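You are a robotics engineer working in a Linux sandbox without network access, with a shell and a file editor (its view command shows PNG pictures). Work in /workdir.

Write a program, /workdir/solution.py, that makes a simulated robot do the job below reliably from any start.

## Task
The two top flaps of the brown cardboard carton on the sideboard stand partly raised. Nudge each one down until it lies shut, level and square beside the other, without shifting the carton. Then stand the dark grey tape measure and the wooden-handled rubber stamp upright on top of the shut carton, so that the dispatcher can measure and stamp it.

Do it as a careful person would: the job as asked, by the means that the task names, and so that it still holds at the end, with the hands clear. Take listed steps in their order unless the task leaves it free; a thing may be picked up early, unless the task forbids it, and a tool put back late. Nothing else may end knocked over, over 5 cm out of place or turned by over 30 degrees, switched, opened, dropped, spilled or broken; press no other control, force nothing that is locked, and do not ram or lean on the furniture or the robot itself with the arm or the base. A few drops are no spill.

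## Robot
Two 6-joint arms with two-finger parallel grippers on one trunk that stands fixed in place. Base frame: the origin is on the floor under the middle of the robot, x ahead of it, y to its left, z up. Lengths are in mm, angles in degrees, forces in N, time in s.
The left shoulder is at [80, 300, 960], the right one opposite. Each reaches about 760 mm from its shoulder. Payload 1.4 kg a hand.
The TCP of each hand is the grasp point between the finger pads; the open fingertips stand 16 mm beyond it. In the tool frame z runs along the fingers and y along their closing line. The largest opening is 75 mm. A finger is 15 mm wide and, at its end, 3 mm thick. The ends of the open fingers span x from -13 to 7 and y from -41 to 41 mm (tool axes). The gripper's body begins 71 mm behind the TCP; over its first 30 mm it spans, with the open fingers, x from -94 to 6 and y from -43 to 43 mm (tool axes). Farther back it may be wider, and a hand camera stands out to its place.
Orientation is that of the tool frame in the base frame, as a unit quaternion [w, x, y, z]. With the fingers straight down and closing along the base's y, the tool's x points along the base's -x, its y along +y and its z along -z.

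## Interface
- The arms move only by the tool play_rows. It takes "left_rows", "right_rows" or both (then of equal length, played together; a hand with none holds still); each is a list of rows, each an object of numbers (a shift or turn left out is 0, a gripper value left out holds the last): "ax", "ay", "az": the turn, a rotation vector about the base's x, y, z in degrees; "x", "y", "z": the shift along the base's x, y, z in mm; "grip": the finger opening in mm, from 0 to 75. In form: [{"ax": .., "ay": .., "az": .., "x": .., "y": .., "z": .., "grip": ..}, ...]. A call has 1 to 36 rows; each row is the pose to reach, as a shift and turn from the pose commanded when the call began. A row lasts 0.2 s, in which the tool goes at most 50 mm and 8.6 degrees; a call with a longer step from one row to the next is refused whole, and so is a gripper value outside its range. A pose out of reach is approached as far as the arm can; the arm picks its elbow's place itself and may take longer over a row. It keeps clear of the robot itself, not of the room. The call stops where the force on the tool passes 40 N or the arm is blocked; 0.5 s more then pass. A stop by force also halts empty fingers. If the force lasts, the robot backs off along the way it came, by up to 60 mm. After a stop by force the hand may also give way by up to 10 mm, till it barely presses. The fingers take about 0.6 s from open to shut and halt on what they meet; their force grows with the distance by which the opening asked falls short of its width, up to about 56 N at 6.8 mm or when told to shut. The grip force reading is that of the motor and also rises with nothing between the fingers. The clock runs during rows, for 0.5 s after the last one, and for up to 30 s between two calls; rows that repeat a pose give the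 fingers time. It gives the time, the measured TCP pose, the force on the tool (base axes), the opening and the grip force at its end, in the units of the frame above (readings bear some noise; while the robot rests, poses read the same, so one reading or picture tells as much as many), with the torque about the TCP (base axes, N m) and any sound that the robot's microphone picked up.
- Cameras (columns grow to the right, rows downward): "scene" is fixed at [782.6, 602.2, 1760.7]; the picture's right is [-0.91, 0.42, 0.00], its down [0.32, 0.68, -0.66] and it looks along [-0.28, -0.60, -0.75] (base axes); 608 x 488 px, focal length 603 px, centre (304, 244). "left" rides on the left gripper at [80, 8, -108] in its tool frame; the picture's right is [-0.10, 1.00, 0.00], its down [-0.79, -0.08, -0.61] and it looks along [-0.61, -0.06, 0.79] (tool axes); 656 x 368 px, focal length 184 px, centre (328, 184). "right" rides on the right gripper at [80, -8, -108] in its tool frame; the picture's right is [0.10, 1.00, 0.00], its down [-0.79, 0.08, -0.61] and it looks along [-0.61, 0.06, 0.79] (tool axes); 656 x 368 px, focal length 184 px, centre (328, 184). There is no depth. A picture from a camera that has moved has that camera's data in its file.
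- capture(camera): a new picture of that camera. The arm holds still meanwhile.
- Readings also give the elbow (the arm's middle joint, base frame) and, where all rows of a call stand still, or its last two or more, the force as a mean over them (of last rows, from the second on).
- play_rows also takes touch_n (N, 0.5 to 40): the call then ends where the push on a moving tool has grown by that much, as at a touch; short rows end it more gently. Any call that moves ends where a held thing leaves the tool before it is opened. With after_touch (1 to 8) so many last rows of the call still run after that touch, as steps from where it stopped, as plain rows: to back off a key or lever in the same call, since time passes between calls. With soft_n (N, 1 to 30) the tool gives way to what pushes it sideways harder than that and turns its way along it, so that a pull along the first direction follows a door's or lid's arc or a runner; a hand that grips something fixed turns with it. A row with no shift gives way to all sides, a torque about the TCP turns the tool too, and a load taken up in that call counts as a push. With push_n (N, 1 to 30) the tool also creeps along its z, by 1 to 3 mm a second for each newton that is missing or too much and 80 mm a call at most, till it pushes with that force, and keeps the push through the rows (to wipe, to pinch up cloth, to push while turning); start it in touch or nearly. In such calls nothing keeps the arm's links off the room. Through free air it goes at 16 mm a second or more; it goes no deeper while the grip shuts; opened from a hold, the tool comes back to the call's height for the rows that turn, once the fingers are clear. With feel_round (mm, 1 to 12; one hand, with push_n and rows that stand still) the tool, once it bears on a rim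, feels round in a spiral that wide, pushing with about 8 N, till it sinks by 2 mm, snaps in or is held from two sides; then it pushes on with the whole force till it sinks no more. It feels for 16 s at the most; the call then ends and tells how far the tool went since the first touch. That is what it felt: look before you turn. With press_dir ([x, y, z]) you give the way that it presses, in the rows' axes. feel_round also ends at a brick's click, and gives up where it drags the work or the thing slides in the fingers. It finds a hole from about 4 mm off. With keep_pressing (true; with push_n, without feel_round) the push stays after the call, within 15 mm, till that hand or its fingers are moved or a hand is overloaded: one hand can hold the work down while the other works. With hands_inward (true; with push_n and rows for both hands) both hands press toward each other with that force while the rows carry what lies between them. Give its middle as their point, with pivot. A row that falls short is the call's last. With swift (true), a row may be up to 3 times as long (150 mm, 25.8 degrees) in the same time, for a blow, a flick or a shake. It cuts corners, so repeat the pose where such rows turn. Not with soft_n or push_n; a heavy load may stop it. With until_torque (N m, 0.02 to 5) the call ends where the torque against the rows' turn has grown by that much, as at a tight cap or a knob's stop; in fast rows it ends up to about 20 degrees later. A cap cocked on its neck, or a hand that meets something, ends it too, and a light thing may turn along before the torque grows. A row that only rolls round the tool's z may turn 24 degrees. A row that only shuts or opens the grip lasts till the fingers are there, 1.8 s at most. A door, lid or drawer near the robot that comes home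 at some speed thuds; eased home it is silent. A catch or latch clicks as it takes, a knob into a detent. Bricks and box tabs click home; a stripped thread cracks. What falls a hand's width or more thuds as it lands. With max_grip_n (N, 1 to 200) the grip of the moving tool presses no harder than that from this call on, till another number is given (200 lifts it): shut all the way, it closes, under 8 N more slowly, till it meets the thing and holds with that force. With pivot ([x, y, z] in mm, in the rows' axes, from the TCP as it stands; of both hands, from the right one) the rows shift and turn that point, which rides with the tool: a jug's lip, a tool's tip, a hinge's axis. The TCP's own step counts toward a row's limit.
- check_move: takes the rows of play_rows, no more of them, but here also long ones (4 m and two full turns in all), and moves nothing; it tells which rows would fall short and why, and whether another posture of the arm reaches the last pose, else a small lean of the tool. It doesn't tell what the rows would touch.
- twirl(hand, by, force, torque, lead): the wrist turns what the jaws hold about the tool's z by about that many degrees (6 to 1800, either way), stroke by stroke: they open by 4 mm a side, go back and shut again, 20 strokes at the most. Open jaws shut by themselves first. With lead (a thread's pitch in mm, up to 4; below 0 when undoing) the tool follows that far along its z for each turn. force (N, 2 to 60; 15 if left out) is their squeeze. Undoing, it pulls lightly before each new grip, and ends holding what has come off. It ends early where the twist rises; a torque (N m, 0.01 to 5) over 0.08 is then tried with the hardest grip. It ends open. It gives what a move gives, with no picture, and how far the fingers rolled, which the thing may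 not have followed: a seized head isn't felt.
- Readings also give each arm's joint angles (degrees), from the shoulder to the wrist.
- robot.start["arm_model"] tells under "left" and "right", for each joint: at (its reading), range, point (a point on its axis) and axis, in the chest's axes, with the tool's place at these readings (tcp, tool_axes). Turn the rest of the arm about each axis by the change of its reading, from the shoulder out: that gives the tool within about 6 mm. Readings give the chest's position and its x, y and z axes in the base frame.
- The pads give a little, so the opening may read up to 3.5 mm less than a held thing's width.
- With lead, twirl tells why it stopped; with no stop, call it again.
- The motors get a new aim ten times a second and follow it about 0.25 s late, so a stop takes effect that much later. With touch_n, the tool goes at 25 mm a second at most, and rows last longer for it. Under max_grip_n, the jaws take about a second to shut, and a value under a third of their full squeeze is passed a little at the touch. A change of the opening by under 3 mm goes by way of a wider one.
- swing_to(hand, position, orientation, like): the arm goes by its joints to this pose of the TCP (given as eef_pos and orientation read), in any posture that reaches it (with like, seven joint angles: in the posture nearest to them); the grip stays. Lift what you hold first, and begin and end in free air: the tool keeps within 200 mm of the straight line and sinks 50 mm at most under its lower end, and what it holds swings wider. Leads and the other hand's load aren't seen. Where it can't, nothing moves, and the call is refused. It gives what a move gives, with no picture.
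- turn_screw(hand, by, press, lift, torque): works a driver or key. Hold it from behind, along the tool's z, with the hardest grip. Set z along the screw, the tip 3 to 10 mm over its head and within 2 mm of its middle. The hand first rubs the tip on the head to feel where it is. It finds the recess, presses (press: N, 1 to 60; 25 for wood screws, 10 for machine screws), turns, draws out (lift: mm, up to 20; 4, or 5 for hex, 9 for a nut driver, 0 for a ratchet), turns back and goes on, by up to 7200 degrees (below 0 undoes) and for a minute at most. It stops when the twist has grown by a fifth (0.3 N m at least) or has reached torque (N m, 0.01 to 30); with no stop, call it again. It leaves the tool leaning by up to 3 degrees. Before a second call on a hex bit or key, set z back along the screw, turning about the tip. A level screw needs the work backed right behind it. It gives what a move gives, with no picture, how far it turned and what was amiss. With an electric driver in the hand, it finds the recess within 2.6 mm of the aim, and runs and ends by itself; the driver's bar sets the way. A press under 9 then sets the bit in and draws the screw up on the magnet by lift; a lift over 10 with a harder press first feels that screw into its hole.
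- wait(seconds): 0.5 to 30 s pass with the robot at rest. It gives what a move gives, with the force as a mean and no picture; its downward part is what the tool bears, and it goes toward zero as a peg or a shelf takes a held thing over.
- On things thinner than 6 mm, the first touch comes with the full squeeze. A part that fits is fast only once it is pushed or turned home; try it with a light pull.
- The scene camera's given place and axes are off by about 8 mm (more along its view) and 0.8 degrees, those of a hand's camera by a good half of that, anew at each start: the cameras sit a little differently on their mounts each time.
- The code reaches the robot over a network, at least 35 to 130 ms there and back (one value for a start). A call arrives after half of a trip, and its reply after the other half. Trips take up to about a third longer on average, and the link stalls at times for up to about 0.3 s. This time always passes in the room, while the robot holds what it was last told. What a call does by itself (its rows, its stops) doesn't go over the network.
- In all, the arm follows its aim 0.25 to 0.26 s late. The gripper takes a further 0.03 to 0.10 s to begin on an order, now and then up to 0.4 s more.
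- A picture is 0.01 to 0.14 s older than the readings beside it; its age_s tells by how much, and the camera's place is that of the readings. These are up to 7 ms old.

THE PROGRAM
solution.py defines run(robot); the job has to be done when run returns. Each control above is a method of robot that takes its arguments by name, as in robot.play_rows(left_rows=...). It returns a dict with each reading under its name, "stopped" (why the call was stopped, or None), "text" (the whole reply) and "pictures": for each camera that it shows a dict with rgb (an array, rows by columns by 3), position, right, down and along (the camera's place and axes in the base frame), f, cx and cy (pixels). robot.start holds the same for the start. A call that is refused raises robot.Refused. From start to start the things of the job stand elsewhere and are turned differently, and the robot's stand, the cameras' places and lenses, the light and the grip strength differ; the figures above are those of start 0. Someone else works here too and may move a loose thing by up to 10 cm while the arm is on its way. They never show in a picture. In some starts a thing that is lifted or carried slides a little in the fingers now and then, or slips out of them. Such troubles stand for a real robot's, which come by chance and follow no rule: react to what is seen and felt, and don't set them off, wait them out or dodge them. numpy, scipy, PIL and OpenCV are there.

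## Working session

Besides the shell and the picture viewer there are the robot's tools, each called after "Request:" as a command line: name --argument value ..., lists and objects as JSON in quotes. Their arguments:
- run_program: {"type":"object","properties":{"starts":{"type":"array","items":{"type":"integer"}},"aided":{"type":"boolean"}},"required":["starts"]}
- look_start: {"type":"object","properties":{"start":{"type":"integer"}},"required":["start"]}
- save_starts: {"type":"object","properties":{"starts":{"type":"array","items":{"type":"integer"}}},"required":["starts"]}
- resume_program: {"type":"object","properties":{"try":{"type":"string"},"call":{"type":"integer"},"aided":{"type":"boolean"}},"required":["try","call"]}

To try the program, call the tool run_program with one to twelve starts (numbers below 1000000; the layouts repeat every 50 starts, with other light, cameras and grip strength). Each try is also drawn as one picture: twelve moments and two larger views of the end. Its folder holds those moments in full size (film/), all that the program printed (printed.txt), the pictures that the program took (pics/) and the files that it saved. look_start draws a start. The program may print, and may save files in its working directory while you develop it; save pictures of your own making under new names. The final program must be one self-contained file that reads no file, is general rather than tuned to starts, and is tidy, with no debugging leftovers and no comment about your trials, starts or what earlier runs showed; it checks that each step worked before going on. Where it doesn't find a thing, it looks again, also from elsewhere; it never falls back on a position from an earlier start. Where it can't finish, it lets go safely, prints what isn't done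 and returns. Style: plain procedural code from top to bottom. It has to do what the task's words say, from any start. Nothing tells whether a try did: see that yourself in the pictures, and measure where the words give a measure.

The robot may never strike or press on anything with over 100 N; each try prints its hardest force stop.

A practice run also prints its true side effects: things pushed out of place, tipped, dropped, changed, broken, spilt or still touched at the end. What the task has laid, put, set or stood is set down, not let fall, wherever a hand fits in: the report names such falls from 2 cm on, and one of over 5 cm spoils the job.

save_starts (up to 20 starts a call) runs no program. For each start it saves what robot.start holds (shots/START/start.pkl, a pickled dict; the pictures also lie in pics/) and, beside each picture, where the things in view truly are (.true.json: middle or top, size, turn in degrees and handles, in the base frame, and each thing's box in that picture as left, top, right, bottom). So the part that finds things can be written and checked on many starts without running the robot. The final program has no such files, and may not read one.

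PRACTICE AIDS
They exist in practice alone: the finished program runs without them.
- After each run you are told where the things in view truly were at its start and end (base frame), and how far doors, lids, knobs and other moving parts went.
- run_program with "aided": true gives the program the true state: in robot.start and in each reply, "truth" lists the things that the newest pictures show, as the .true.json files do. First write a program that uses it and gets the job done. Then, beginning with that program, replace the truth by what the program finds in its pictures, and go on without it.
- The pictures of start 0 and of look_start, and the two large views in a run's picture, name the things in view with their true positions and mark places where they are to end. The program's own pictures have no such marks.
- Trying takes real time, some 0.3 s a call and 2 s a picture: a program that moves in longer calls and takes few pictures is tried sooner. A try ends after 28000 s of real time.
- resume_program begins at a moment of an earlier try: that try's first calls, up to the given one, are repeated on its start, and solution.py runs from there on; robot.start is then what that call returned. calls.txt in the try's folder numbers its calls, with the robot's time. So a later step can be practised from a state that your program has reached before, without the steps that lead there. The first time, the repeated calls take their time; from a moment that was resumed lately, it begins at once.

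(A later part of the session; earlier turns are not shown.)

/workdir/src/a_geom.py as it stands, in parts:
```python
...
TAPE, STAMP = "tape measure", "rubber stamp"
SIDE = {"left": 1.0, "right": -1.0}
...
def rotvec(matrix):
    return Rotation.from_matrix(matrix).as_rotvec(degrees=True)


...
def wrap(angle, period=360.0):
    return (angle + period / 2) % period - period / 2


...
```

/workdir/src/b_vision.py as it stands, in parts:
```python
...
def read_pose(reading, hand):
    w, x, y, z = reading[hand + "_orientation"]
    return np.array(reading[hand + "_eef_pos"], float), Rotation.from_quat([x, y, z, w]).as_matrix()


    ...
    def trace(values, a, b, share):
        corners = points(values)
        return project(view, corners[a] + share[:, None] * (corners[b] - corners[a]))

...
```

```bash
cd /workdir; cat src/c_motion.py; cat src/d_job.py
```

```text
# ---------------------------------------------------------------- motion

def pose_of(rig, hand):
    return read_pose(rig["reading"], hand)


def opening_of(rig, hand):
    return rig["reading"][hand + "_opening"]


def obstacles(rig, without=None):
    boxes = [] if rig["carton"] is None else carton_boxes(rig["carton"])
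    for name, thing in rig["things"].items():
        if name != without:
            boxes += thing_boxes(name, thing)
    return boxes


def play(rig, hand, positions, axes, stride):
    """Follow finely spaced poses at up to stride mm a row, easing in and out. False if that was stopped."""
    turns = length(rotvec(axes[1:] @ np.swapaxes(axes[:-1], 1, 2)))
    effort = np.r_[0, np.cumsum(np.maximum(length(np.diff(positions, axis=0)) / stride, turns / 6.5) + 1e-6)]
    count = int(effort[-1]) + 2
    pace = np.minimum(np.minimum(np.arange(count), np.arange(count)[::-1]) + 1, 2)
    picks = np.interp(np.cumsum(pace) / pace.sum() * effort[-1], effort, np.arange(len(effort))).round().astype(int)
    for first in range(0, count, 36):
        origin, frame = rig["aim"][hand]
        part = picks[first:first + 36]
        values = np.hstack([positions[part] - origin, rotvec(axes[part] @ frame.T)])
        rows = [dict(zip(("x", "y", "z", "ax", "ay", "az"), row)) for row in values.tolist()]
        rig["reading"] = rig["robot"].play_rows(**{hand + "_rows": rows})
        rig["aim"][hand] = positions[part[-1]], axes[part[-1]]
        if rig["reading"]["stopped"] or length(pose_of(rig, hand)[0] - positions[part[-1]]) > 45:
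            rig["aim"][hand] = pose_of(rig, hand)
            return False
    return True


def slide(rig, hand, position, axes=None, stride=14.0):
    """Move the commanded pose along a straight line."""
    origin, frame = rig["aim"][hand]
    share = np.linspace(0, 1, 201)[:, None]
    turn = np.zeros(3) if axes is None else rotvec(axes @ frame.T)
    return play(rig, hand, origin + share * (position - origin), rot(share * turn) @ frame, stride)


def within_reach(hand, position, axes):
    """The pose itself, or else with the fingers leant outward as little as the arm needs to get there."""
    across = rot(bearing(hand, position) * UP)[:, 1]
    leant = rot(-np.arange(0.0, 16.0)[:, None] * across) @ axes
    return position, leant[np.argmax(np.minimum(joint_room(inverse(hand, position, leant)), 0))]


def settle(rig, hand, position, axes, tolerance=2.5, stride=14.0):
    """Bring the measured pose to a pose, commanding as far beyond it as the soft joints trail."""
    if not slide(rig, hand, *within_reach(hand, position, axes), stride):
        return False
    return trim(rig, hand, position, axes, tolerance)


def trim(rig, hand, position, axes, tolerance):
    for _ in range(4):
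        at, frame = pose_of(rig, hand)
        miss, twist = position - at, rotvec(within_reach(hand, position, axes)[1] @ frame.T)
        if length(miss) < tolerance and length(twist) < tolerance:
            break
        aim, aim_axes = rig["aim"][hand]
        aim = position + np.clip(aim + 0.9 * miss - position, -20, 20)
        if not slide(rig, hand, *within_reach(hand, aim, rot(0.6 * twist) @ aim_axes)):
            return False
    return length(pose_of(rig, hand)[0] - position) < tolerance + 6


def shortfall(gap, run):
    """By how much paths come nearer to things than they should, given how near their two ends are."""
    need = np.minimum(gap[:, :1] + 0.3 * run, gap[:, -1:] + 0.3 * (run[:, -1:] - run))
    return np.maximum(np.minimum(need - 2, 30) - gap, 0).max(1)


def travel(rig, hand, goal, load=None):
    """Go to joint angles by the shortest of a family of arcs that keeps clear. load: name and tool points."""
    start = inverse(hand, *rig["aim"][hand])
    if abs(goal - start).max() < 0.5:
        return True
    balls = hand_balls(hand, opening_of(rig, hand))
    if load:
        balls = np.vstack([balls, np.c_[load[1], np.full(len(load[1]), 4.0)]])
    boxes = obstacles(rig, load[0] if load else None)
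    lift, fold, begin, end = grid([0, 6, 12, 18, 26, 36], [0, 12, 25, 40], [0, 0.25], [1, 0.75])

    def arcs(count, k):
        share = np.linspace(0, 1, count)
        done = ramp(share, begin[k, None], end[k, None])[..., None]
        bulge = lift[k, None] * [0, -1, 0, 0.6, 0, 0] + fold[k, None] * [0, -1, 1, 0, 0, 0]
        joints = start + (3 - 2 * done) * done ** 2 * (goal - start) + np.sin(np.pi * share)[:, None] * bulge[:, None]
        return np.clip(joints, np.minimum(JOINT_LOW, start), np.maximum(JOINT_HIGH, start))

    centres, radii = arm_balls(hand, arcs(40, np.arange(len(lift))).reshape(-1, 6), balls)
    centres = centres.reshape(len(lift), 40, -1, 3)
    run = np.cumsum(length(np.diff(centres, axis=1, prepend=centres[:, :1])).max(-1), 1)
    gap = gaps(centres, radii, boxes).min(-1)
    over_clutter = gaps(centres, radii, []).min(-1) - 70
    best = np.argmin(shortfall(gap, run) + 0.3 * shortfall(over_clutter, run) + 0.01 * run[:, -1])
    if gap[best].min() < min(gap[best, 0] - 4, 0):
        return False
    return play(rig, hand, *forward(hand, arcs(800, np.array([best]))[0])[:2], 28.0 if load else 40.0)


def raise_hand(rig, hand, by):
    """Go up without turning, drawing back toward the shoulder where the reach needs it."""
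    position, axes = rig["aim"][hand]
    inward = -rot(bearing(hand, position) * UP)[:, 0]
    goals = position + by * UP + np.arange(0.0, 0.6 * by, 3)[:, None] * inward
    reached = joint_room(inverse(hand, goals, axes)) >= 0
    return slide(rig, hand, *within_reach(hand, goals[np.argmax(reached) if reached.any() else -1], axes), 20.0)


def lower_to_rest(rig, hand, lowest, stalls):
    """Step down till the hand has stopped following for so many steps. False if it meets nothing."""
    stalled = 0
    while stalled < stalls:
        before = pose_of(rig, hand)[0][2]
        if before < lowest or not slide(rig, hand, rig["aim"][hand][0] - 6 * UP):
            return False
        stalled = stalled + 1 if before - pose_of(rig, hand)[0][2] < 2.0 else 0
    return True


def grip(rig, hand, opening, force=40):
    rows = [{"grip": float(value)} for value in np.atleast_1d(opening)]
    rig["reading"] = rig["robot"].play_rows(**{hand + "_rows": rows + rows[-1:]}, max_grip_n=force)
    return opening_of(rig, hand)


def park(rig, hand):
    """Draw the arm back to where it hides the least of the work from the scene camera."""
    swing, lean = grid(SIDE[hand] * np.arange(0.0, 61, 15), [-12.0, -30.0])
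    joints = np.stack(np.broadcast_arrays(swing, lean, 68 - lean, 75.0, 90.0, 0.0), -1)
    centres, radii = arm_balls(hand, joints, hand_balls(hand, WIDE))
    eye = np.array(rig["robot"].start["pictures"]["scene"]["position"])
    sight = np.stack(grid(np.arange(400.0, 760, 50), np.arange(-400.0, 401, 50), TABLE + 50), -1) - eye
    aside = length(np.cross((centres - eye)[:, :, None], sight / length(sight)[:, None]))
    hidden = (aside < radii[:, None] + 15).any(1).sum(1)
    crowding = np.maximum(60 - gaps(centres, radii, obstacles(rig)).min(1), 0)
    return travel(rig, hand, joints[np.argmin(hidden + crowding + 0.02 * abs(swing) - 0.02 * lean)])


# ---------------------------------------------------------------- looking

def look(rig, camera):
    """A new view. That of the scene camera is corrected by what is known of its mount."""
    pictures = rig["robot"].capture(camera=camera)["pictures"]
    view = make_view(camera, {**rig["reading"], "pictures": pictures}, rig["carton"])
    if camera == "scene":
        view.update(rig["scene"])
    return view


def register_scene(rig, view, carton, turn):
    """Move the scene camera so that the carton it has seen, with that turn, is where the carton is known to be."""
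    turn_view(view, rot(turn))
    eye = view["eye"] + rig["carton"][:3] - carton[:3]
    rig["scene"] = {"eye": eye, "pivot": eye, "axes": view["axes"]}
    view.update(rig["scene"])


def lookout(rig, hand, heading):
    """Take a hand camera's view over the sideboard."""
    position = arm_base(hand) + rot(SIDE[hand] * 5 * UP) @ [245.0, 0.0, 165.0]
    travel(rig, hand, inverse(hand, *within_reach(hand, position, attitude(-SIDE[hand] * heading, 33.0))))
    return look(rig, hand)


def survey(rig):
    """Find the carton with all three cameras, and the two things as far as the scene camera shows them."""
    scene = make_view("scene", rig["reading"], None)
    seen, turn, match = search_carton(scene, [30.0, 30.0])
    if match > CARTON_MATCH:
        rig["carton"] = np.r_[seen[:2], TABLE, seen[3:]]
    fits = []
    for hand in SIDE:
        low = TABLE + 100 - pose_of(rig, hand)[0][2]
        if low > 0:
            raise_hand(rig, hand, low)
        view = lookout(rig, hand, 10.0)
        if rig["carton"] is None:
            carton, _, quality = search_carton(view, [30.0, 30.0])
        else:
            carton, _, quality = fit_carton(view, rig["carton"], [12, 12, 5, 0.7, 2, 2], ranges=(14, 12, 9, 6, 4, 3, 3))
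        if quality > CARTON_MATCH:
            fits.append(carton)
            rig["carton"] = np.r_[np.mean(fits, 0)[:2], TABLE, carton[3:]]
    if rig["carton"] is None:
        return False
    seen, turn, match = max((seen, turn, match), fit_flaps(scene, rig["carton"], [30, 30, 6, 3, 10, 10]),
                            key=lambda fit: fit[2])
    if match > CARTON_MATCH:
        rig["carton"][3:] = seen[3:]
        register_scene(rig, scene, seen, turn)
    for name in PARTS:
        thing, match = search_thing(scene, name, rig["carton"], table_spots(rig["carton"]))
        if match > THING_MATCH[name]:
            rig["things"][name] = thing
    return True


def check_carton(rig, view):
    """Bring the carton and its flaps up to date. True if it is seen where it was."""
    before = rig["carton"]
    carton, _, match = fit_flaps(view, before, [10, 10, 0.1, 3, 10, 10], 0.01)
    if match < CARTON_MATCH + 0.1:
        other, _, quality = search_carton(view, before[4:], 0.01)
        if quality > match + 0.1:
            carton, match = other, quality
            if abs(wrap(carton[3] - before[3])) > 90:
                carton = np.r_[carton[:3], carton[3] + 180, carton[5], carton[4]]
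    if match < CARTON_MATCH:
        return False
    rig["carton"] = np.r_[carton[:2], TABLE, carton[3:]]
    return length(carton[:2] - before[:2]) < 8 and abs(wrap(carton[3] - before[3])) < 3


def find_near(rig, hand, name, reach):
    """Find a thing in the hand's camera near where it was. Gives the hand's true tilt, or None."""
    view = look(rig, hand)
    spots = spots_near(rig["things"][name], reach, max(4.0, reach / 16))
    thing, match = search_thing(view, name, rig["carton"], spots)
    if match < THING_MATCH[name]:
        return None
    rig["things"][name] = thing
    return view["skew"]


def find_anew(rig, name):
    """Look for a thing on the sideboard and on the carton, with one camera after the other."""
    rig["things"].pop(name, None)
    top = on_carton(rig["carton"], *grid(np.arange(-135.0, 136, 9), np.arange(-90.0, 91, 9), CARTON_HEIGHT))
    spots = np.vstack([table_spots(rig["carton"]), top])
    for camera, heading in (("scene", 0), ("right", 10), ("left", 10), ("right", 40), ("left", 40)):
        view = look(rig, camera) if camera == "scene" else lookout(rig, camera, heading)
        thing, match = search_thing(view, name, rig["carton"], spots)
        if match > THING_MATCH[name]:
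            rig["things"][name] = thing
            return True
    return False


# ---------------------------------------------------------------- the flaps

def plan_nudge(rig, flap):
    """The hand, and its poses above the flap and with its lower fingertip on the shut flap."""
    carton, side = rig["carton"], 1 if flap == 4 else -1
    slope = np.radians(np.clip(carton[flap], 0, 60))
    lever = 0.66 * FLAP * np.cos(slope)
    rise = FLAP * np.sin(slope) + 22
    along, veer, tilt, roll, ease = grid(np.arange(-110.0, 111, 22), [-30, -15, 0, 15, 30], np.arange(36.0, 85, 4),
                                         [-95, -75, -55, 55, 75, 95], [0, 8, 16])
    tips = on_carton(carton, along, side * (HALF_WIDTH - lever), CARTON_HEIGHT)
    finger = np.stack(np.broadcast_arrays(0.0, -np.sign(roll) * (WIDE / 2 + 3), 16.0), -1)[..., None]
    shut, half_shut = carton.copy(), carton.copy()
    shut[flap], half_shut[flap] = 0, carton[flap] / 2
    things = obstacles(rig)[3:]
    plans = []
    for hand in SIDE:
        heading = bearing(hand, tips) + veer
        low_axes, high_axes = attitude(heading, tilt, roll), attitude(heading, tilt + ease, roll)
        low, high = tips - (low_axes @ finger)[..., 0], tips + rise * UP - (high_axes @ finger)[..., 0]
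        low_joints, high_joints = inverse(hand, low, low_axes), inverse(hand, high, high_axes)
        room = np.minimum(joint_room(low_joints), joint_room(high_joints))
        for sign, pressing in ((-1, [0, 1, 2]), (1, [8, 9, 10])):
            k = np.flatnonzero((room > 1) & (np.sign(roll) == sign))
            if not len(k):
                continue
            balls = hand_balls(hand, WIDE)
            rest = np.delete(balls, pressing, 0)
            above = clearance(hand, high_joints[k], balls, carton_boxes(carton) + things)
            midway = clearance(hand, 0.75 * low_joints[k] + 0.25 * high_joints[k], rest, carton_boxes(half_shut))
            below = clearance(hand, low_joints[k], rest, carton_boxes(shut) + things)
            cost = (np.maximum(18 - above, 0) + 0.5 * np.maximum(15 - midway, 0) + np.maximum(22 - below, 0)
                    + 0.3 * np.maximum(10 - room[k], 0) + 0.1 * ease[k] + 0.03 * abs(along[k]) + 0.03 * tilt[k]
                    + 0.02 * abs(veer[k]))
            best = k[np.argmin(cost)]
            plans.append((cost.min(), hand, (high[best], high_axes[best]), (low[best], low_axes[best])))
    return min(plans, key=lambda plan: plan[0])[1:] if plans else None


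def nudge_flap(rig, flap):
    plan = plan_nudge(rig, flap)
    if plan is None:
        return
    hand, high, (low, axes) = plan
    if travel(rig, hand, inverse(hand, *high)) and trim(rig, hand, *high, 8.0):
        before = rig["carton"]
        check_carton(rig, look(rig, "scene"))
        if length(rig["carton"][:2] - before[:2]) < 10:
            if slide(rig, hand, low + 6 * UP, axes, 10.0) and lower_to_rest(rig, hand, low[2] - 25, 2):
                rig["carton"][flap] = 0.0
            slide(rig, hand, *high, 20.0)
    park(rig, hand)


def open_flaps(rig):
    """The flaps that are not shut, the one nearer to the robot first."""
    hinges = carton_corners(rig["carton"])[[2, 8], 0]
    return [flap for flap in 4 + np.argsort(hinges) if rig["carton"][flap] > SHUT_ANGLE]


def shut_flaps(rig):
    for _ in range(7):
        if not open_flaps(rig):
            break
        nudge_flap(rig, open_flaps(rig)[0])
        check_carton(rig, look(rig, "scene"))
    return not open_flaps(rig)


# ---------------------------------------------------------------- the two things

def viewpoint(foot, heading, tilt):
    """A pose behind and above a thing from which the hand's camera sees all of it."""
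    back = np.stack([np.cos(np.radians(heading)), np.sin(np.radians(heading)), 0 * heading], -1)
    return foot + 112 * UP - 80 * back, attitude(heading, tilt)


def stands_on_carton(rig, name):
    thing = rig["things"].get(name)
    if thing is None:
        return False
    along, across, height = (thing[:3] - rig["carton"][:3]) @ rot(rig["carton"][3] * UP)
    return (abs(along) < HALF_LENGTH - 25 and abs(across) < HALF_WIDTH - 25 and abs(height - CARTON_HEIGHT) < 25
            and thing_axes(thing)[2, 2] > 0.95)


def plan_places(rig, hand, name, height):
    """For each tilt in TILTS: the cost, foot and heading of the best place for a thing on the carton."""
    along, across = grid(np.arange(-96.0, 97, 12), np.arange(-55.0, 56, 11))
    spots = on_carton(rig["carton"], along, across, CARTON_HEIGHT)
    cost = 0.02 * (np.maximum(abs(along) - 70, 0) ** 2 + np.maximum(abs(across) - 35, 0) ** 2)
    other = TAPE if name == STAMP else STAMP
    if stands_on_carton(rig, other):
        apart = length(spots - rig["things"][other][:3])
        cost += 0.2 * np.maximum(115 - apart, 0) + 1e3 * (apart < 80)
    else:
        reach = length(spots - arm_base("left" if hand == "right" else "right"))
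        left_over = np.where(length(spots[:, None] - spots) > 110, reach, 1e3).min(1)
        cost += 0.06 * (left_over - reach.min()) + 0.3 * np.maximum(left_over - 600, 0) - 0.02 * (reach - reach.max())
    spot, veer = grid(np.arange(len(spots)), np.arange(-45.0, 46, 15))
    heading = bearing(hand, spots[spot]) + veer
    balls, boxes = hand_balls(hand, 60.0), obstacles(rig, name)
    places = []
    for tilt in TILTS:
        axes = attitude(heading, tilt)
        joints = inverse(hand, spots[spot] + height * UP, axes)
        room = np.minimum(joint_room(joints), joint_room(inverse(hand, spots[spot] + (height + 25) * UP, axes)))
        total = np.where(room > 0, cost[spot] + 0.03 * abs(veer) + 0.3 * np.maximum(10 - room, 0), 1e4)
        k = np.flatnonzero(room > 0)
        if len(k):
            gap = clearance(hand, joints[k], balls, boxes)
            total[k] += 0.04 * np.maximum(24 - gap, 0) ** 2 + 1e3 * (gap < 4)
        best = np.argmin(total)
        places.append((total[best], spots[spot[best]], heading[best]))
    return places


def place_costs(places, tilt):
    """What each place costs a hand that took the thing with this tilt: any other tilt leans the thing."""
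    lean = abs(TILTS - np.asarray(tilt)[..., None])
    return np.array([place[0] for place in places]) + 0.7 * lean + 0.1 * lean ** 2 + 1e3 * (lean > 18)


def plan_grasp(rig, name):
    """The best way to take a thing. It is direct if it serves to stand the thing on the carton."""
    thing, boxes = rig["things"][name], obstacles(rig, name)
    plans = []
    for hand in SIDE:
        radial = bearing(hand, thing[:3])
        veers = np.r_[np.arange(-88.0, 89, 4), wrap(thing[3] - radial, 180)]
        veer, tilt, height = grid(veers, TILTS, GRASP_HEIGHTS[name])
        heading = radial + veer
        positions, axes = thing[:3] + height[:, None] * UP, attitude(heading, tilt)
        above = viewpoint(thing[:3], heading, tilt)[0]
        joints = [inverse(hand, positions + share * (above - positions), axes) for share in (0, 0.25, 0.5)]
        room = np.min([joint_room(q) for q in joints], 0)
        k = np.flatnonzero(room > 0)
        if not len(k):
            continue
        askew = abs(wrap(heading[k] - thing[3], 180)) * (name == TAPE)
        onward = place_costs(plan_places(rig, hand, name, GRASP_HEIGHTS[name][0]), tilt[k]).min(1)
        direct = (askew < 9) & (onward < 500)
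        for opening in OPENINGS[name]:
            gap = np.min([clearance(hand, q[k], hand_balls(hand, opening), boxes) for q in joints], 0)
            cost = (0.08 * np.maximum(22 - gap, 0) ** 2 + 0.5 * np.maximum(10 - room[k], 0) + 0.04 * abs(veer[k])
                    + 0.05 * abs(tilt[k] - 48) + 0.3 * (WIDE - opening) + 1e3 * (gap < 3)
                    + np.where(direct, onward + askew + 0.5 * abs(height[k] - GRASP_HEIGHTS[name][0]),
                               200 + 0.6 * askew + WIDE - opening - 0.5 * height[k]))
            best = np.argmin(cost)
            plans.append({"cost": cost[best], "hand": hand, "heading": heading[k][best], "tilt": tilt[k][best],
                          "height": height[k][best], "opening": opening, "direct": direct[best]})
    return min((plan for plan in plans if plan["cost"] < 1e3), key=lambda plan: plan["cost"], default=None)


def approach(rig, name):
    """Bring the open fingers round a thing, looking again at each stage. Gives the plan, or None."""
    hand = None
    for _ in range(4):
        plan = plan_grasp(rig, name)
        if plan is None:
            return None
        if hand not in (None, plan["hand"]):
            park(rig, hand)
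        hand, before = plan["hand"], rig["things"][name]
        above, axes = viewpoint(before[:3], plan["heading"], plan["tilt"])
        at, frame = rig["aim"][hand]
        if rig.pop("looked", None) is before and length(at - above) < 25 and length(rotvec(axes @ frame.T)) < 18:
            break
        if not travel(rig, hand, inverse(hand, *clear_viewpoint(rig, hand, above, axes))):
            return None
        skew = find_near(rig, hand, name, 120.0)
        if skew is None:
            return None
        rig["looked"] = rig["things"][name]
    if abs(opening_of(rig, hand) - plan["opening"]) > 3:
        grip(rig, hand, plan["opening"])
    for share, tolerance in ((0.5, 4.0), (0.0, 2.5)):
        foot = rig["things"][name][:3]
        grasp = foot + plan["height"] * UP
        above = viewpoint(foot, plan["heading"], plan["tilt"])[0]
        arrived = settle(rig, hand, grasp + share * (above - grasp), skew.T @ axes, tolerance)
        skew = find_near(rig, hand, name, 20.0) if arrived else None
        if skew is None or length(rig["things"][name][:3] - foot) > 22:
            slide(rig, hand, *clear_viewpoint(rig, hand, above, axes))
            return None
    trim(rig, hand, rig["things"][name][:3] + plan["height"] * UP, skew.T @ axes, 3.0)
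    return {**plan, "skew": skew}


def clear_viewpoint(rig, hand, position, axes):
    """The nearest pose to a viewpoint that is in reach and clear of everything."""
    radial = rot(bearing(hand, position) * UP)
    up, back, lean = grid(np.arange(0.0, 121, 15), np.arange(0.0, 121, 20), np.arange(0.0, 31, 5))
    positions = position + up[:, None] * UP - back[:, None] * radial[:, 0]
    leant = rot(-lean[:, None] * radial[:, 1]) @ axes
    joints = inverse(hand, positions, leant)
    gap = clearance(hand, joints, hand_balls(hand, WIDE), obstacles(rig))
    best = np.argmin(up + 0.6 * back + 3 * lean + 10 * np.maximum(15 - gap, 0) + 1e3 * (joint_room(joints) < 0))
    return positions[best], leant[best]


def hold_of(rig, hand, name, skew):
    """A thing's foot and axes in the tool's true frame."""
    position, axes = pose_of(rig, hand)
    thing = rig["things"][name]
    return (thing[:3] - position) @ skew @ axes, (skew @ axes).T @ thing_axes(thing)


def holds(rig, hand):
    return opening_of(rig, hand) > 10


def let_go(rig, hand, name, hold, skew):
    """Open the fingers gently and draw them back off the thing."""
    position, axes = pose_of(rig, hand)
    turned = skew @ axes @ hold[1]
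    foot = position + skew @ axes @ hold[0]
    rig["things"][name] = np.r_[foot, np.degrees(np.arctan2(turned[1, 0], turned[0, 0])), 0, 0]
    width = opening_of(rig, hand)
    grip(rig, hand, np.minimum(width + np.array([3.5, 7, 14, 30]), WIDE))
    heading = np.degrees(np.arctan2(axes[1, 2], axes[0, 2]))
    above = viewpoint(foot, heading, 0.0)[0]
    slide(rig, hand, *within_reach(hand, (position + above) / 2, rig["aim"][hand][1]), 12.0)
    slide(rig, hand, *clear_viewpoint(rig, hand, above, rig["aim"][hand][1]), 25.0)


def set_down(rig, hand, name, hold, foot, axes, skew):
    """Lower a held thing till it bears on what is under the foot, and let go. False if it is lost on the way."""
    position = foot - axes @ hold[0]
    if not (settle(rig, hand, position + 22 * UP, skew.T @ axes, 5.0) and holds(rig, hand)):
        return False
    aim = rig["aim"][hand][0]
    if not slide(rig, hand, np.r_[(aim + position)[:2] / 2, position[2] + 2], skew.T @ axes, 8.0):
        return False
    if not (lower_to_rest(rig, hand, position[2] - 30, 1) and holds(rig, hand)):
        return False
    let_go(rig, hand, name, hold, skew)
    return True


def turn_in_place(rig, plan, name, hold):
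    """Set the thing down close by, turned and placed so that the next grasp is easy."""
    hand, thing = plan["hand"], rig["things"][name]
    frame = plan["skew"] @ pose_of(rig, hand)[1]
    dx, dy, turn = grid(np.arange(-30.0, 31, 15), np.arange(-45.0, 46, 15), np.arange(-90.0, 91, 6))
    feet = thing[:3] + np.stack([dx, dy, 0 * dx], -1)
    axes = rot(turn[:, None] * UP) @ frame
    balls, boxes = hand_balls(hand, WIDE), obstacles(rig, name)
    cost = 0.15 * np.hypot(dx, dy) + 0.05 * abs(turn) + 1e3 * (feet[:, 0] < min(thing[0], 520))
    for share in (0.35, 0.7, 1.0):
        between = rot(share * turn[:, None] * UP) @ frame
        joints = inverse(hand, thing[:3] + share * (feet - thing[:3]) - between @ hold[0] + 10 * UP, between)
        cost += 5 * np.maximum(15 - clearance(hand, joints, balls, boxes), 0) + 3 * np.maximum(-joint_room(joints), 0)
    cost += 3 * np.maximum(15 - gaps(feet + 60 * UP, 40, boxes), 0)
    veer = wrap(thing[3] + turn - bearing(hand, feet), 180) * (name == TAPE)
    joints = inverse(hand, feet + plan["height"] * UP, attitude(bearing(hand, feet) + veer, 57.0))
    cost += (0.4 * abs(veer) + 2 * np.maximum(8 - joint_room(joints), 0)
             + 2 * np.maximum(20 - clearance(hand, joints, balls, boxes), 0))
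    best = np.argmin(cost)
    return raise_hand(rig, hand, 25.0) and set_down(rig, hand, name, hold, feet[best], axes[best], plan["skew"])


def carry_to_carton(rig, plan, name, hold):
    hand = plan["hand"]
    frame = plan["skew"] @ pose_of(rig, hand)[1]
    tilt, heading = np.degrees([np.arccos(-frame[2, 2]), np.arctan2(frame[1, 2], frame[0, 2])])
    load = name, np.vstack([part[::3] for part in PARTS[name]]) @ hold[1].T + hold[0]
    if not (raise_hand(rig, hand, 35.0) and holds(rig, hand)):
        return False
    places = plan_places(rig, hand, name, plan["height"])
    best = np.argmin(place_costs(places, tilt))
    _, foot, way = places[best]
    axes = attitude(way, tilt if abs(TILTS[best] - tilt) < 2 else TILTS[best]) @ attitude(heading, tilt).T @ frame
    over = within_reach(hand, foot - axes @ hold[0] + 40 * UP, axes)
    if not (travel(rig, hand, inverse(hand, *over), load) and holds(rig, hand)):
        return False
    view = look(rig, hand)
    return set_down(rig, hand, name, hold, foot, axes, view["skew"])


def stand_on_carton(rig, name):
    for _ in range(7):
        if stands_on_carton(rig, name):
            break
        plan = approach(rig, name) if name in rig["things"] else None
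        if plan:
            hand = plan["hand"]
            width = grip(rig, hand, 0.0, 40 if plan["direct"] else 25)
            hold = hold_of(rig, hand, name, plan["skew"])
            if plan["direct"] and 10 < width < 38:
                done = carry_to_carton(rig, plan, name, hold)
            else:
                done = width > 10 and turn_in_place(rig, plan, name, hold)
            if not done:
                if holds(rig, hand):
                    lower_to_rest(rig, hand, TABLE + 20, 2)
                let_go(rig, hand, name, hold, plan["skew"])
            if find_near(rig, hand, name, 40.0) is not None:
                continue
        for hand in SIDE:
            park(rig, hand)
        find_anew(rig, name)
    for hand in SIDE:
        park(rig, hand)


def run(robot):
    rig = {"robot": robot, "reading": robot.start, "carton": None, "things": {}, "scene": {},
           "aim": {hand: read_pose(robot.start, hand) for hand in SIDE}}
    if not survey(rig):
        print("Not done: the carton was not found.")
        return
    if not shut_flaps(rig):
        print("Not done: a flap is not shut.")
        return
    for name in (TAPE, STAMP):
        stand_on_carton(rig, name)
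    print({name: stands_on_carton(rig, name) for name in PARTS})
```

```bash
cd /workdir; cat dev/common.py dev/lib.py dev/grid.py dev/t1.py dev/t4.py; ls runs runs/*; nproc
```

```text
import pickle, json, numpy as np, cv2, glob
def load(s):
    d=pickle.load(open(f'/workdir/shots/{s}/start.pkl','rb'))
    T={}
    for c in ('left','right','scene'):
        for t in json.load(open(f'/workdir/shots/{s}/pics/000_{c}.true.json'))['things']:
            e=T.setdefault(t['name'],dict(t)); e.pop('box',None)
            if 'box' in t: e['box_'+c]=t['box']
    return d,T
def loadpic(f):
    j=json.load(open(f[:-4]+'.json')); j={k:(np.array(v) if isinstance(v,list) else v) for k,v in j.items()}
    j['rgb']=cv2.imread(f)[:,:,::-1].copy(); return j
def proj(c,P):
    d=np.asarray(P)-c['position']; z=d@c['along']
    return np.stack([c['cx']+c['f']*(d@c['right'])/z,c['cy']+c['f']*(d@c['down'])/z],-1)
import glob as _g
for _f in sorted(_g.glob('/workdir/src/[a-d]_*.py')): exec(compile(open(_f).read(),_f,'exec'))
from common import load,loadpic
np.set_printoptions(precision=1,suppress=True,linewidth=170)
def draw(view,name,x,sc=1,im=None,col=(0,255,0)):
    if im is None: im=cv2.resize(view['rgb'][:,:,::-1],None,fx=sc,fy=sc,interpolation=cv2.INTER_CUBIC)
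    if name=='carton': V=carton_corners(x);a,b,t=carton_outline(view,V)
    else: V=thing_points(name,x);a,b,t=thing_outline(view,name,V)
    for p in project(view,V[a]+t[:,None]*(V[b]-V[a])): cv2.circle(im,tuple(np.clip((p+.5)*sc-.5,-99,9999).round().astype(int).tolist()),0 if sc<2 else 1,col,-1)
    return im
import sys,cv2,numpy as np,os
cols=int(sys.argv[1]); sc=float(sys.argv[2]); fs=sys.argv[3:]
ims=[]
for f in fs:
    im=cv2.imread(f); im=cv2.resize(im,None,fx=sc,fy=sc,interpolation=cv2.INTER_AREA if sc<1 else cv2.INTER_CUBIC)
    cv2.putText(im,os.path.basename(f)[:-4],(3,14),0,0.45,(0,255,255),1); ims.append(im)
H=max(i.shape[0] for i in ims);W=max(i.shape[1] for i in ims)
out=np.zeros((H*((len(ims)+cols-1)//cols),W*cols,3),np.uint8)
for k,i in enumerate(ims): out[k//cols*H:k//cols*H+i.shape[0],k%cols*W:k%cols*W+i.shape[1]]=i
cv2.imwrite('/workdir/dev/g.png',out)
from lib import *
import time,sys
q=np.array([20,30,60,40,120,50.]);p,R,_,_=forward('left',q);print(inverse('left',p,R))
for s in range(40):
    d,T=load(s);t0=time.time();v=make_view('scene',d,None)
    x,r,m=search_carton(v,[30,30]);turn_view(v,rot(r));v['eye']=v['eye']+UP*(TABLE-x[2]);x[2]=TABLE
    c=T['untaped carton'];off=x[:2]-c['centre'][:2]
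    o=str(s)
    for n in(TAPE,STAMP):
        t,sc=search_thing(v,n,x,table_spots(x))
        sp=table_spots(x);t2,sc2=search_thing(v,n,x,sp[length(sp-t[:3])>90])
        o+=f' | {np.r_[t[:2]-T[n]["centre"][:2]-off,t[2]-920,wrap(t[3]-T[n]["yaw"],180)]} {sc:.2f} ({sc2:.2f} {t2[:2].round()})'
    print(o,'%.1f'%(time.time()-t0))
from lib import *
import time,sys
def ht(R): return np.degrees([np.arctan2(R[1,2],R[0,2]),np.arccos(-R[2,2])]).round()
for s in (map(int,sys.argv[1:]) if sys.argv[1:] else range(40)):
    d,T=load(s);c=T['untaped carton'];t0=time.time()
    rig={'carton':np.r_[c['centre'][:2],920,c['yaw'],35,35.],'things':{n:np.r_[T[n]['centre'][:2],920,T[n]['yaw'],0,0] for n in PARTS}}
    o=f'{s}'
    for f in open_flaps(rig):
        h,hi,lo=plan_nudge(rig,f);g0=clearance(h,inverse(h,*hi),hand_balls(h,75),obstacles(rig));rig['carton'][f]=0
        g=clearance(h,inverse(h,*lo),np.delete(hand_balls(h,75),[0,1,2,8,9,10],0),obstacles(rig))
        o+=f' {h[0]} t{ht(lo[1])[1]:.0f} g{g0:.0f}/{g:.0f}'
    for n in PARTS:
        p=plan_grasp(rig,n)
        if p is None: o+=' | NONE';continue
        t=rig['things'][n];h=p['hand']
        g=clearance(h,inverse(h,t[:3]+UP*p['height'],attitude(p['heading'],p['tilt'])),hand_balls(h,p['opening']),obstacles(rig,n))
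        pl=plan_places(rig,h,n,p['height']);b=np.argmin(place_costs(pl,p['tilt']))
        o+=f" | {h[0]} {'dir' if p['direct'] else 'TURN%d'%abs(wrap(p['heading']-t[3],180))} c{p['cost']:.0f} v{p['heading']-bearing(h,t[:3]):.0f} t{p['tilt']:.0f}>{TILTS[b]:.0f} h{p['height']:.0f} o{p['opening']:.0f} g{g:.0f} {((pl[b][1]-rig['carton'][:3])@rot(UP*c['yaw']))[:2].round().astype(int)}"
        rig['things'][n]=np.r_[pl[b][1],pl[b][2],0,0]
    print(o,'%.0fs'%(time.time()-t0))
runs:
003_start0
004_start0
005_start2

runs/003_start0:
calls.txt
film
film.png
pics
printed.txt
solution.py

runs/004_start0:
calls.txt
film
film.png
pics
printed.txt
solution.py

runs/005_start2:
calls.txt
film
film.png
pics
printed.txt
solution.py
2
```

```bash
cd /workdir; cat > dev/wrap.py <<'EOF'


# ================= development logging (not part of the final program)
import time as _time, traceback as _tb, pickle as _pk
np.set_printoptions(precision=1, suppress=True, linewidth=200)
_S = {"depth": 0, "n": 0, "truth": {}, "log": None, "clock": 0, "npic": 0}
def _w(*a):
    _S["log"].write("[%3d %5.1f] " % (_S["n"], _S["clock"]) + "  " * _S["depth"] + " ".join(str(x) for x in a) + "\n"); _S["log"].flush()
def _short(r):
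    if isinstance(r, dict):
        return "{" + " ".join(f"{k}={_short(v)}" for k, v in r.items() if k not in ("rgb", "free", "colour", "axes", "centre", "f", "pivot", "eye", "robot", "reading")) + "}"
    if isinstance(r, np.ndarray):
        if r.shape == (3, 3): return "R" + str(rotvec(r)) if np.trace(r) > 2.5 else "A(h%.0f t%.0f r%.0f)" % (np.degrees(np.arctan2(r[1, 2], r[0, 2])), np.degrees(np.arccos(-r[2, 2])), np.degrees(np.arctan2(r[2,1],-r[2,0])))
        return str(r) if r.size <= 8 else "arr" + str(r.shape)
    if isinstance(r, (tuple, list)): return "(" + ", ".join(_short(x) for x in r[:6]) + ")"
    if isinstance(r, (float, np.floating)): return "%.2f" % r
    return str(r)
class _Robot:
    def __init__(s, r): s.r = r; s.start = r.start; s.Refused = r.Refused; s.note(r.start)
    def note(s, out):
        for t in out.get("truth") or []:
            _S["truth"][t["name"]] = t
        _S["clock"] = out.get("clock", _S["clock"])
    def __getattr__(s, name):
        f = getattr(s.r, name)
        def g(**k):
            out = f(**k); _S["n"] += 1; s.note(out)
            if name == "play_rows":
                for h in SIDE:
                    if h + "_rows" in k:
                        _w(".", h[0], len(k[h + "_rows"]), "->", np.array(out[h + "_eef_pos"]), _short(read_pose(out, h)[1]), "F", np.array(out[h + "_contact_force"]), "T", out[h+"_ft_torque"], "o", out[h + "_opening"], "g", out[h + "_gripper_force"], ("STOP " + str(out["stopped"])) if out["stopped"] else "", [l for l in out["text"].splitlines() if "sound" in l.lower() or "hear" in l.lower()] or "")
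                _S["last"] = out
            elif name == "capture":
                _S["npic"] += 1
                _w("capture", k, "pic", _S["npic"])
                _pk.dump({"camera": k["camera"], "reading": {**_S.get("last", s.start), "pictures": out["pictures"]}, "truth": dict(_S["truth"]), "rig": {a: b for a, b in _S.get("rig", {}).items() if a not in ("robot", "reading")}}, open("cap%03d.pkl" % _S["npic"], "wb"))
            return out
        return g
def _truth():
    T = _S["truth"]; o = []
    for n in ("untaped carton", TAPE, STAMP):
        if n in T: o.append("%s %s y%.0f t%s" % (n.split()[-1], np.array(T[n]["centre"]), T[n].get("yaw", 0), T[n].get("tilt")))
    o += [str(T[n].get("now")) for n in T if "flap" in n]
    return " | ".join(o)
def _logged(name, state):
    f = globals()[name]
    def g(*a, **k):
        rig = a[0] if isinstance(a[0], dict) and "aim" in a[0] else None
        if rig: _S["rig"] = rig
        _w(name, *[_short(x) for x in a[1:]]); _S["depth"] += 1; t = _time.process_time()
        try: r = f(*a, **k)
        finally: _S["depth"] -= 1
        _w(name, "=>", _short(r), "cpu %.1f" % (_time.process_time() - t))
        if state and rig:
            _w("   BELIEF", _short(rig["carton"]), _short(rig["things"]))
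            if _S["truth"]: _w("   TRUTH ", _truth())
        return r
    globals()[name] = g
for _n in "survey check_carton find_near find_anew let_go check_hold".split():
    if _n in globals(): _logged(_n, True)
for _n in "search_thing search_carton fit_flaps plan_nudge nudge_flap plan_grasp approach set_down turn_in_place carry_to_carton stand_on_carton lower_to_rest park travel settle grip raise_hand hold_of fit_held".split():
    if _n in globals(): _logged(_n, False)
_run = run
def run(robot):
    _S["log"] = open("log.txt", "w"); _S["truth"] = {}; _S["n"] = 0; _S["npic"] = 0
    try: _run(_Robot(robot))
    except Exception:
        _w(_tb.format_exc()); print(_tb.format_exc()[-600:])
    print("clock %.0f calls %d" % (_S["clock"], _S["n"]))
EOF
cat > build.sh <<'EOF'
#!/bin/bash
cd /workdir
cat src/[a-d]_*.py > solution.py
if [ "$1" != final ]; then cat dev/wrap.py >> solution.py; fi
python3 -c "import solution" && rm -rf __pycache__
EOF
chmod +x build.sh; ./build.sh; tail -3 src/a_geom.py | cat -A | tail -3
```

```text
            for part in PARTS[name]]$
$
$
```

Request:
run_program --starts '[5]' --aided true

```text
start 5: the program ran to its end; ended at 108 s after 69 calls; force stops 0; side effects: none; picture: runs/006_start5/film.png
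truly, at the start (base frame, mm): untaped carton front flap middle [579.0, -39.0, 1076.0], turned to 34.8 degrees (shut 0.0, open 170.0); untaped carton back flap middle [507.0, 55.0, 1076.0], turned to 34.9 degrees (shut 0.0, open 170.0); tape measure middle [583.0, -315.0, 953.0], turned 39.0 degrees; untaped carton middle [543.0, 8.0, 983.0], turned 37.0 degrees; rubber stamp middle [536.0, 246.0, 959.0], turned 157.0 degrees; pin box middle [457.0, 6.0, 954.0], turned 37.0 degrees; bolt box middle [553.0, 78.0, 954.0], turned 37.0 degrees; right case latch middle [537.0, 577.0, 934.0], turned to 100.0 degrees (shut 0.0, open 100.0); fourth sideboard door middle [421.0, 280.0, 477.0], turned to 0.0 degrees (shut 0.0, open 100.0)
truly, at the end (base frame, mm): untaped carton front flap middle [574.0, -32.0, 1048.0], turned to -0.0 degrees (shut 0.0, open 170.0); untaped carton back flap middle [513.0, 48.0, 1048.0], turned to -0.0 degrees (shut 0.0, open 170.0); tape measure middle [548.0, -32.0, 1083.0], turned 30.0 degrees; untaped carton middle [543.0, 8.0, 983.0], turned 37.0 degrees; rubber stamp middle [563.0, 83.0, 1089.0], turned 138.0 degrees
truly, parts that move: untaped carton front flap turns from 0 (shut) to 170 (open) degrees: 34.8 at the start, -0 to 34.8 on the way, -0 at the end; untaped carton back flap turns from 0 (shut) to 170 (open) degrees: 34.9 at the start, -0 to 34.9 on the way, -0 at the end; right case latch turns from 0 (shut) to 100 (open) degrees: 100 at the start, 100 to 100 on the way, 100 at the end; fourth sideboard door turns from 0 (shut) to 100 (open) degrees: 0 at the start, 0 to 0 on the way, 0 at the end
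{'tape measure': np.True_, 'rubber stamp': np.True_}
clock 108 calls 69
```

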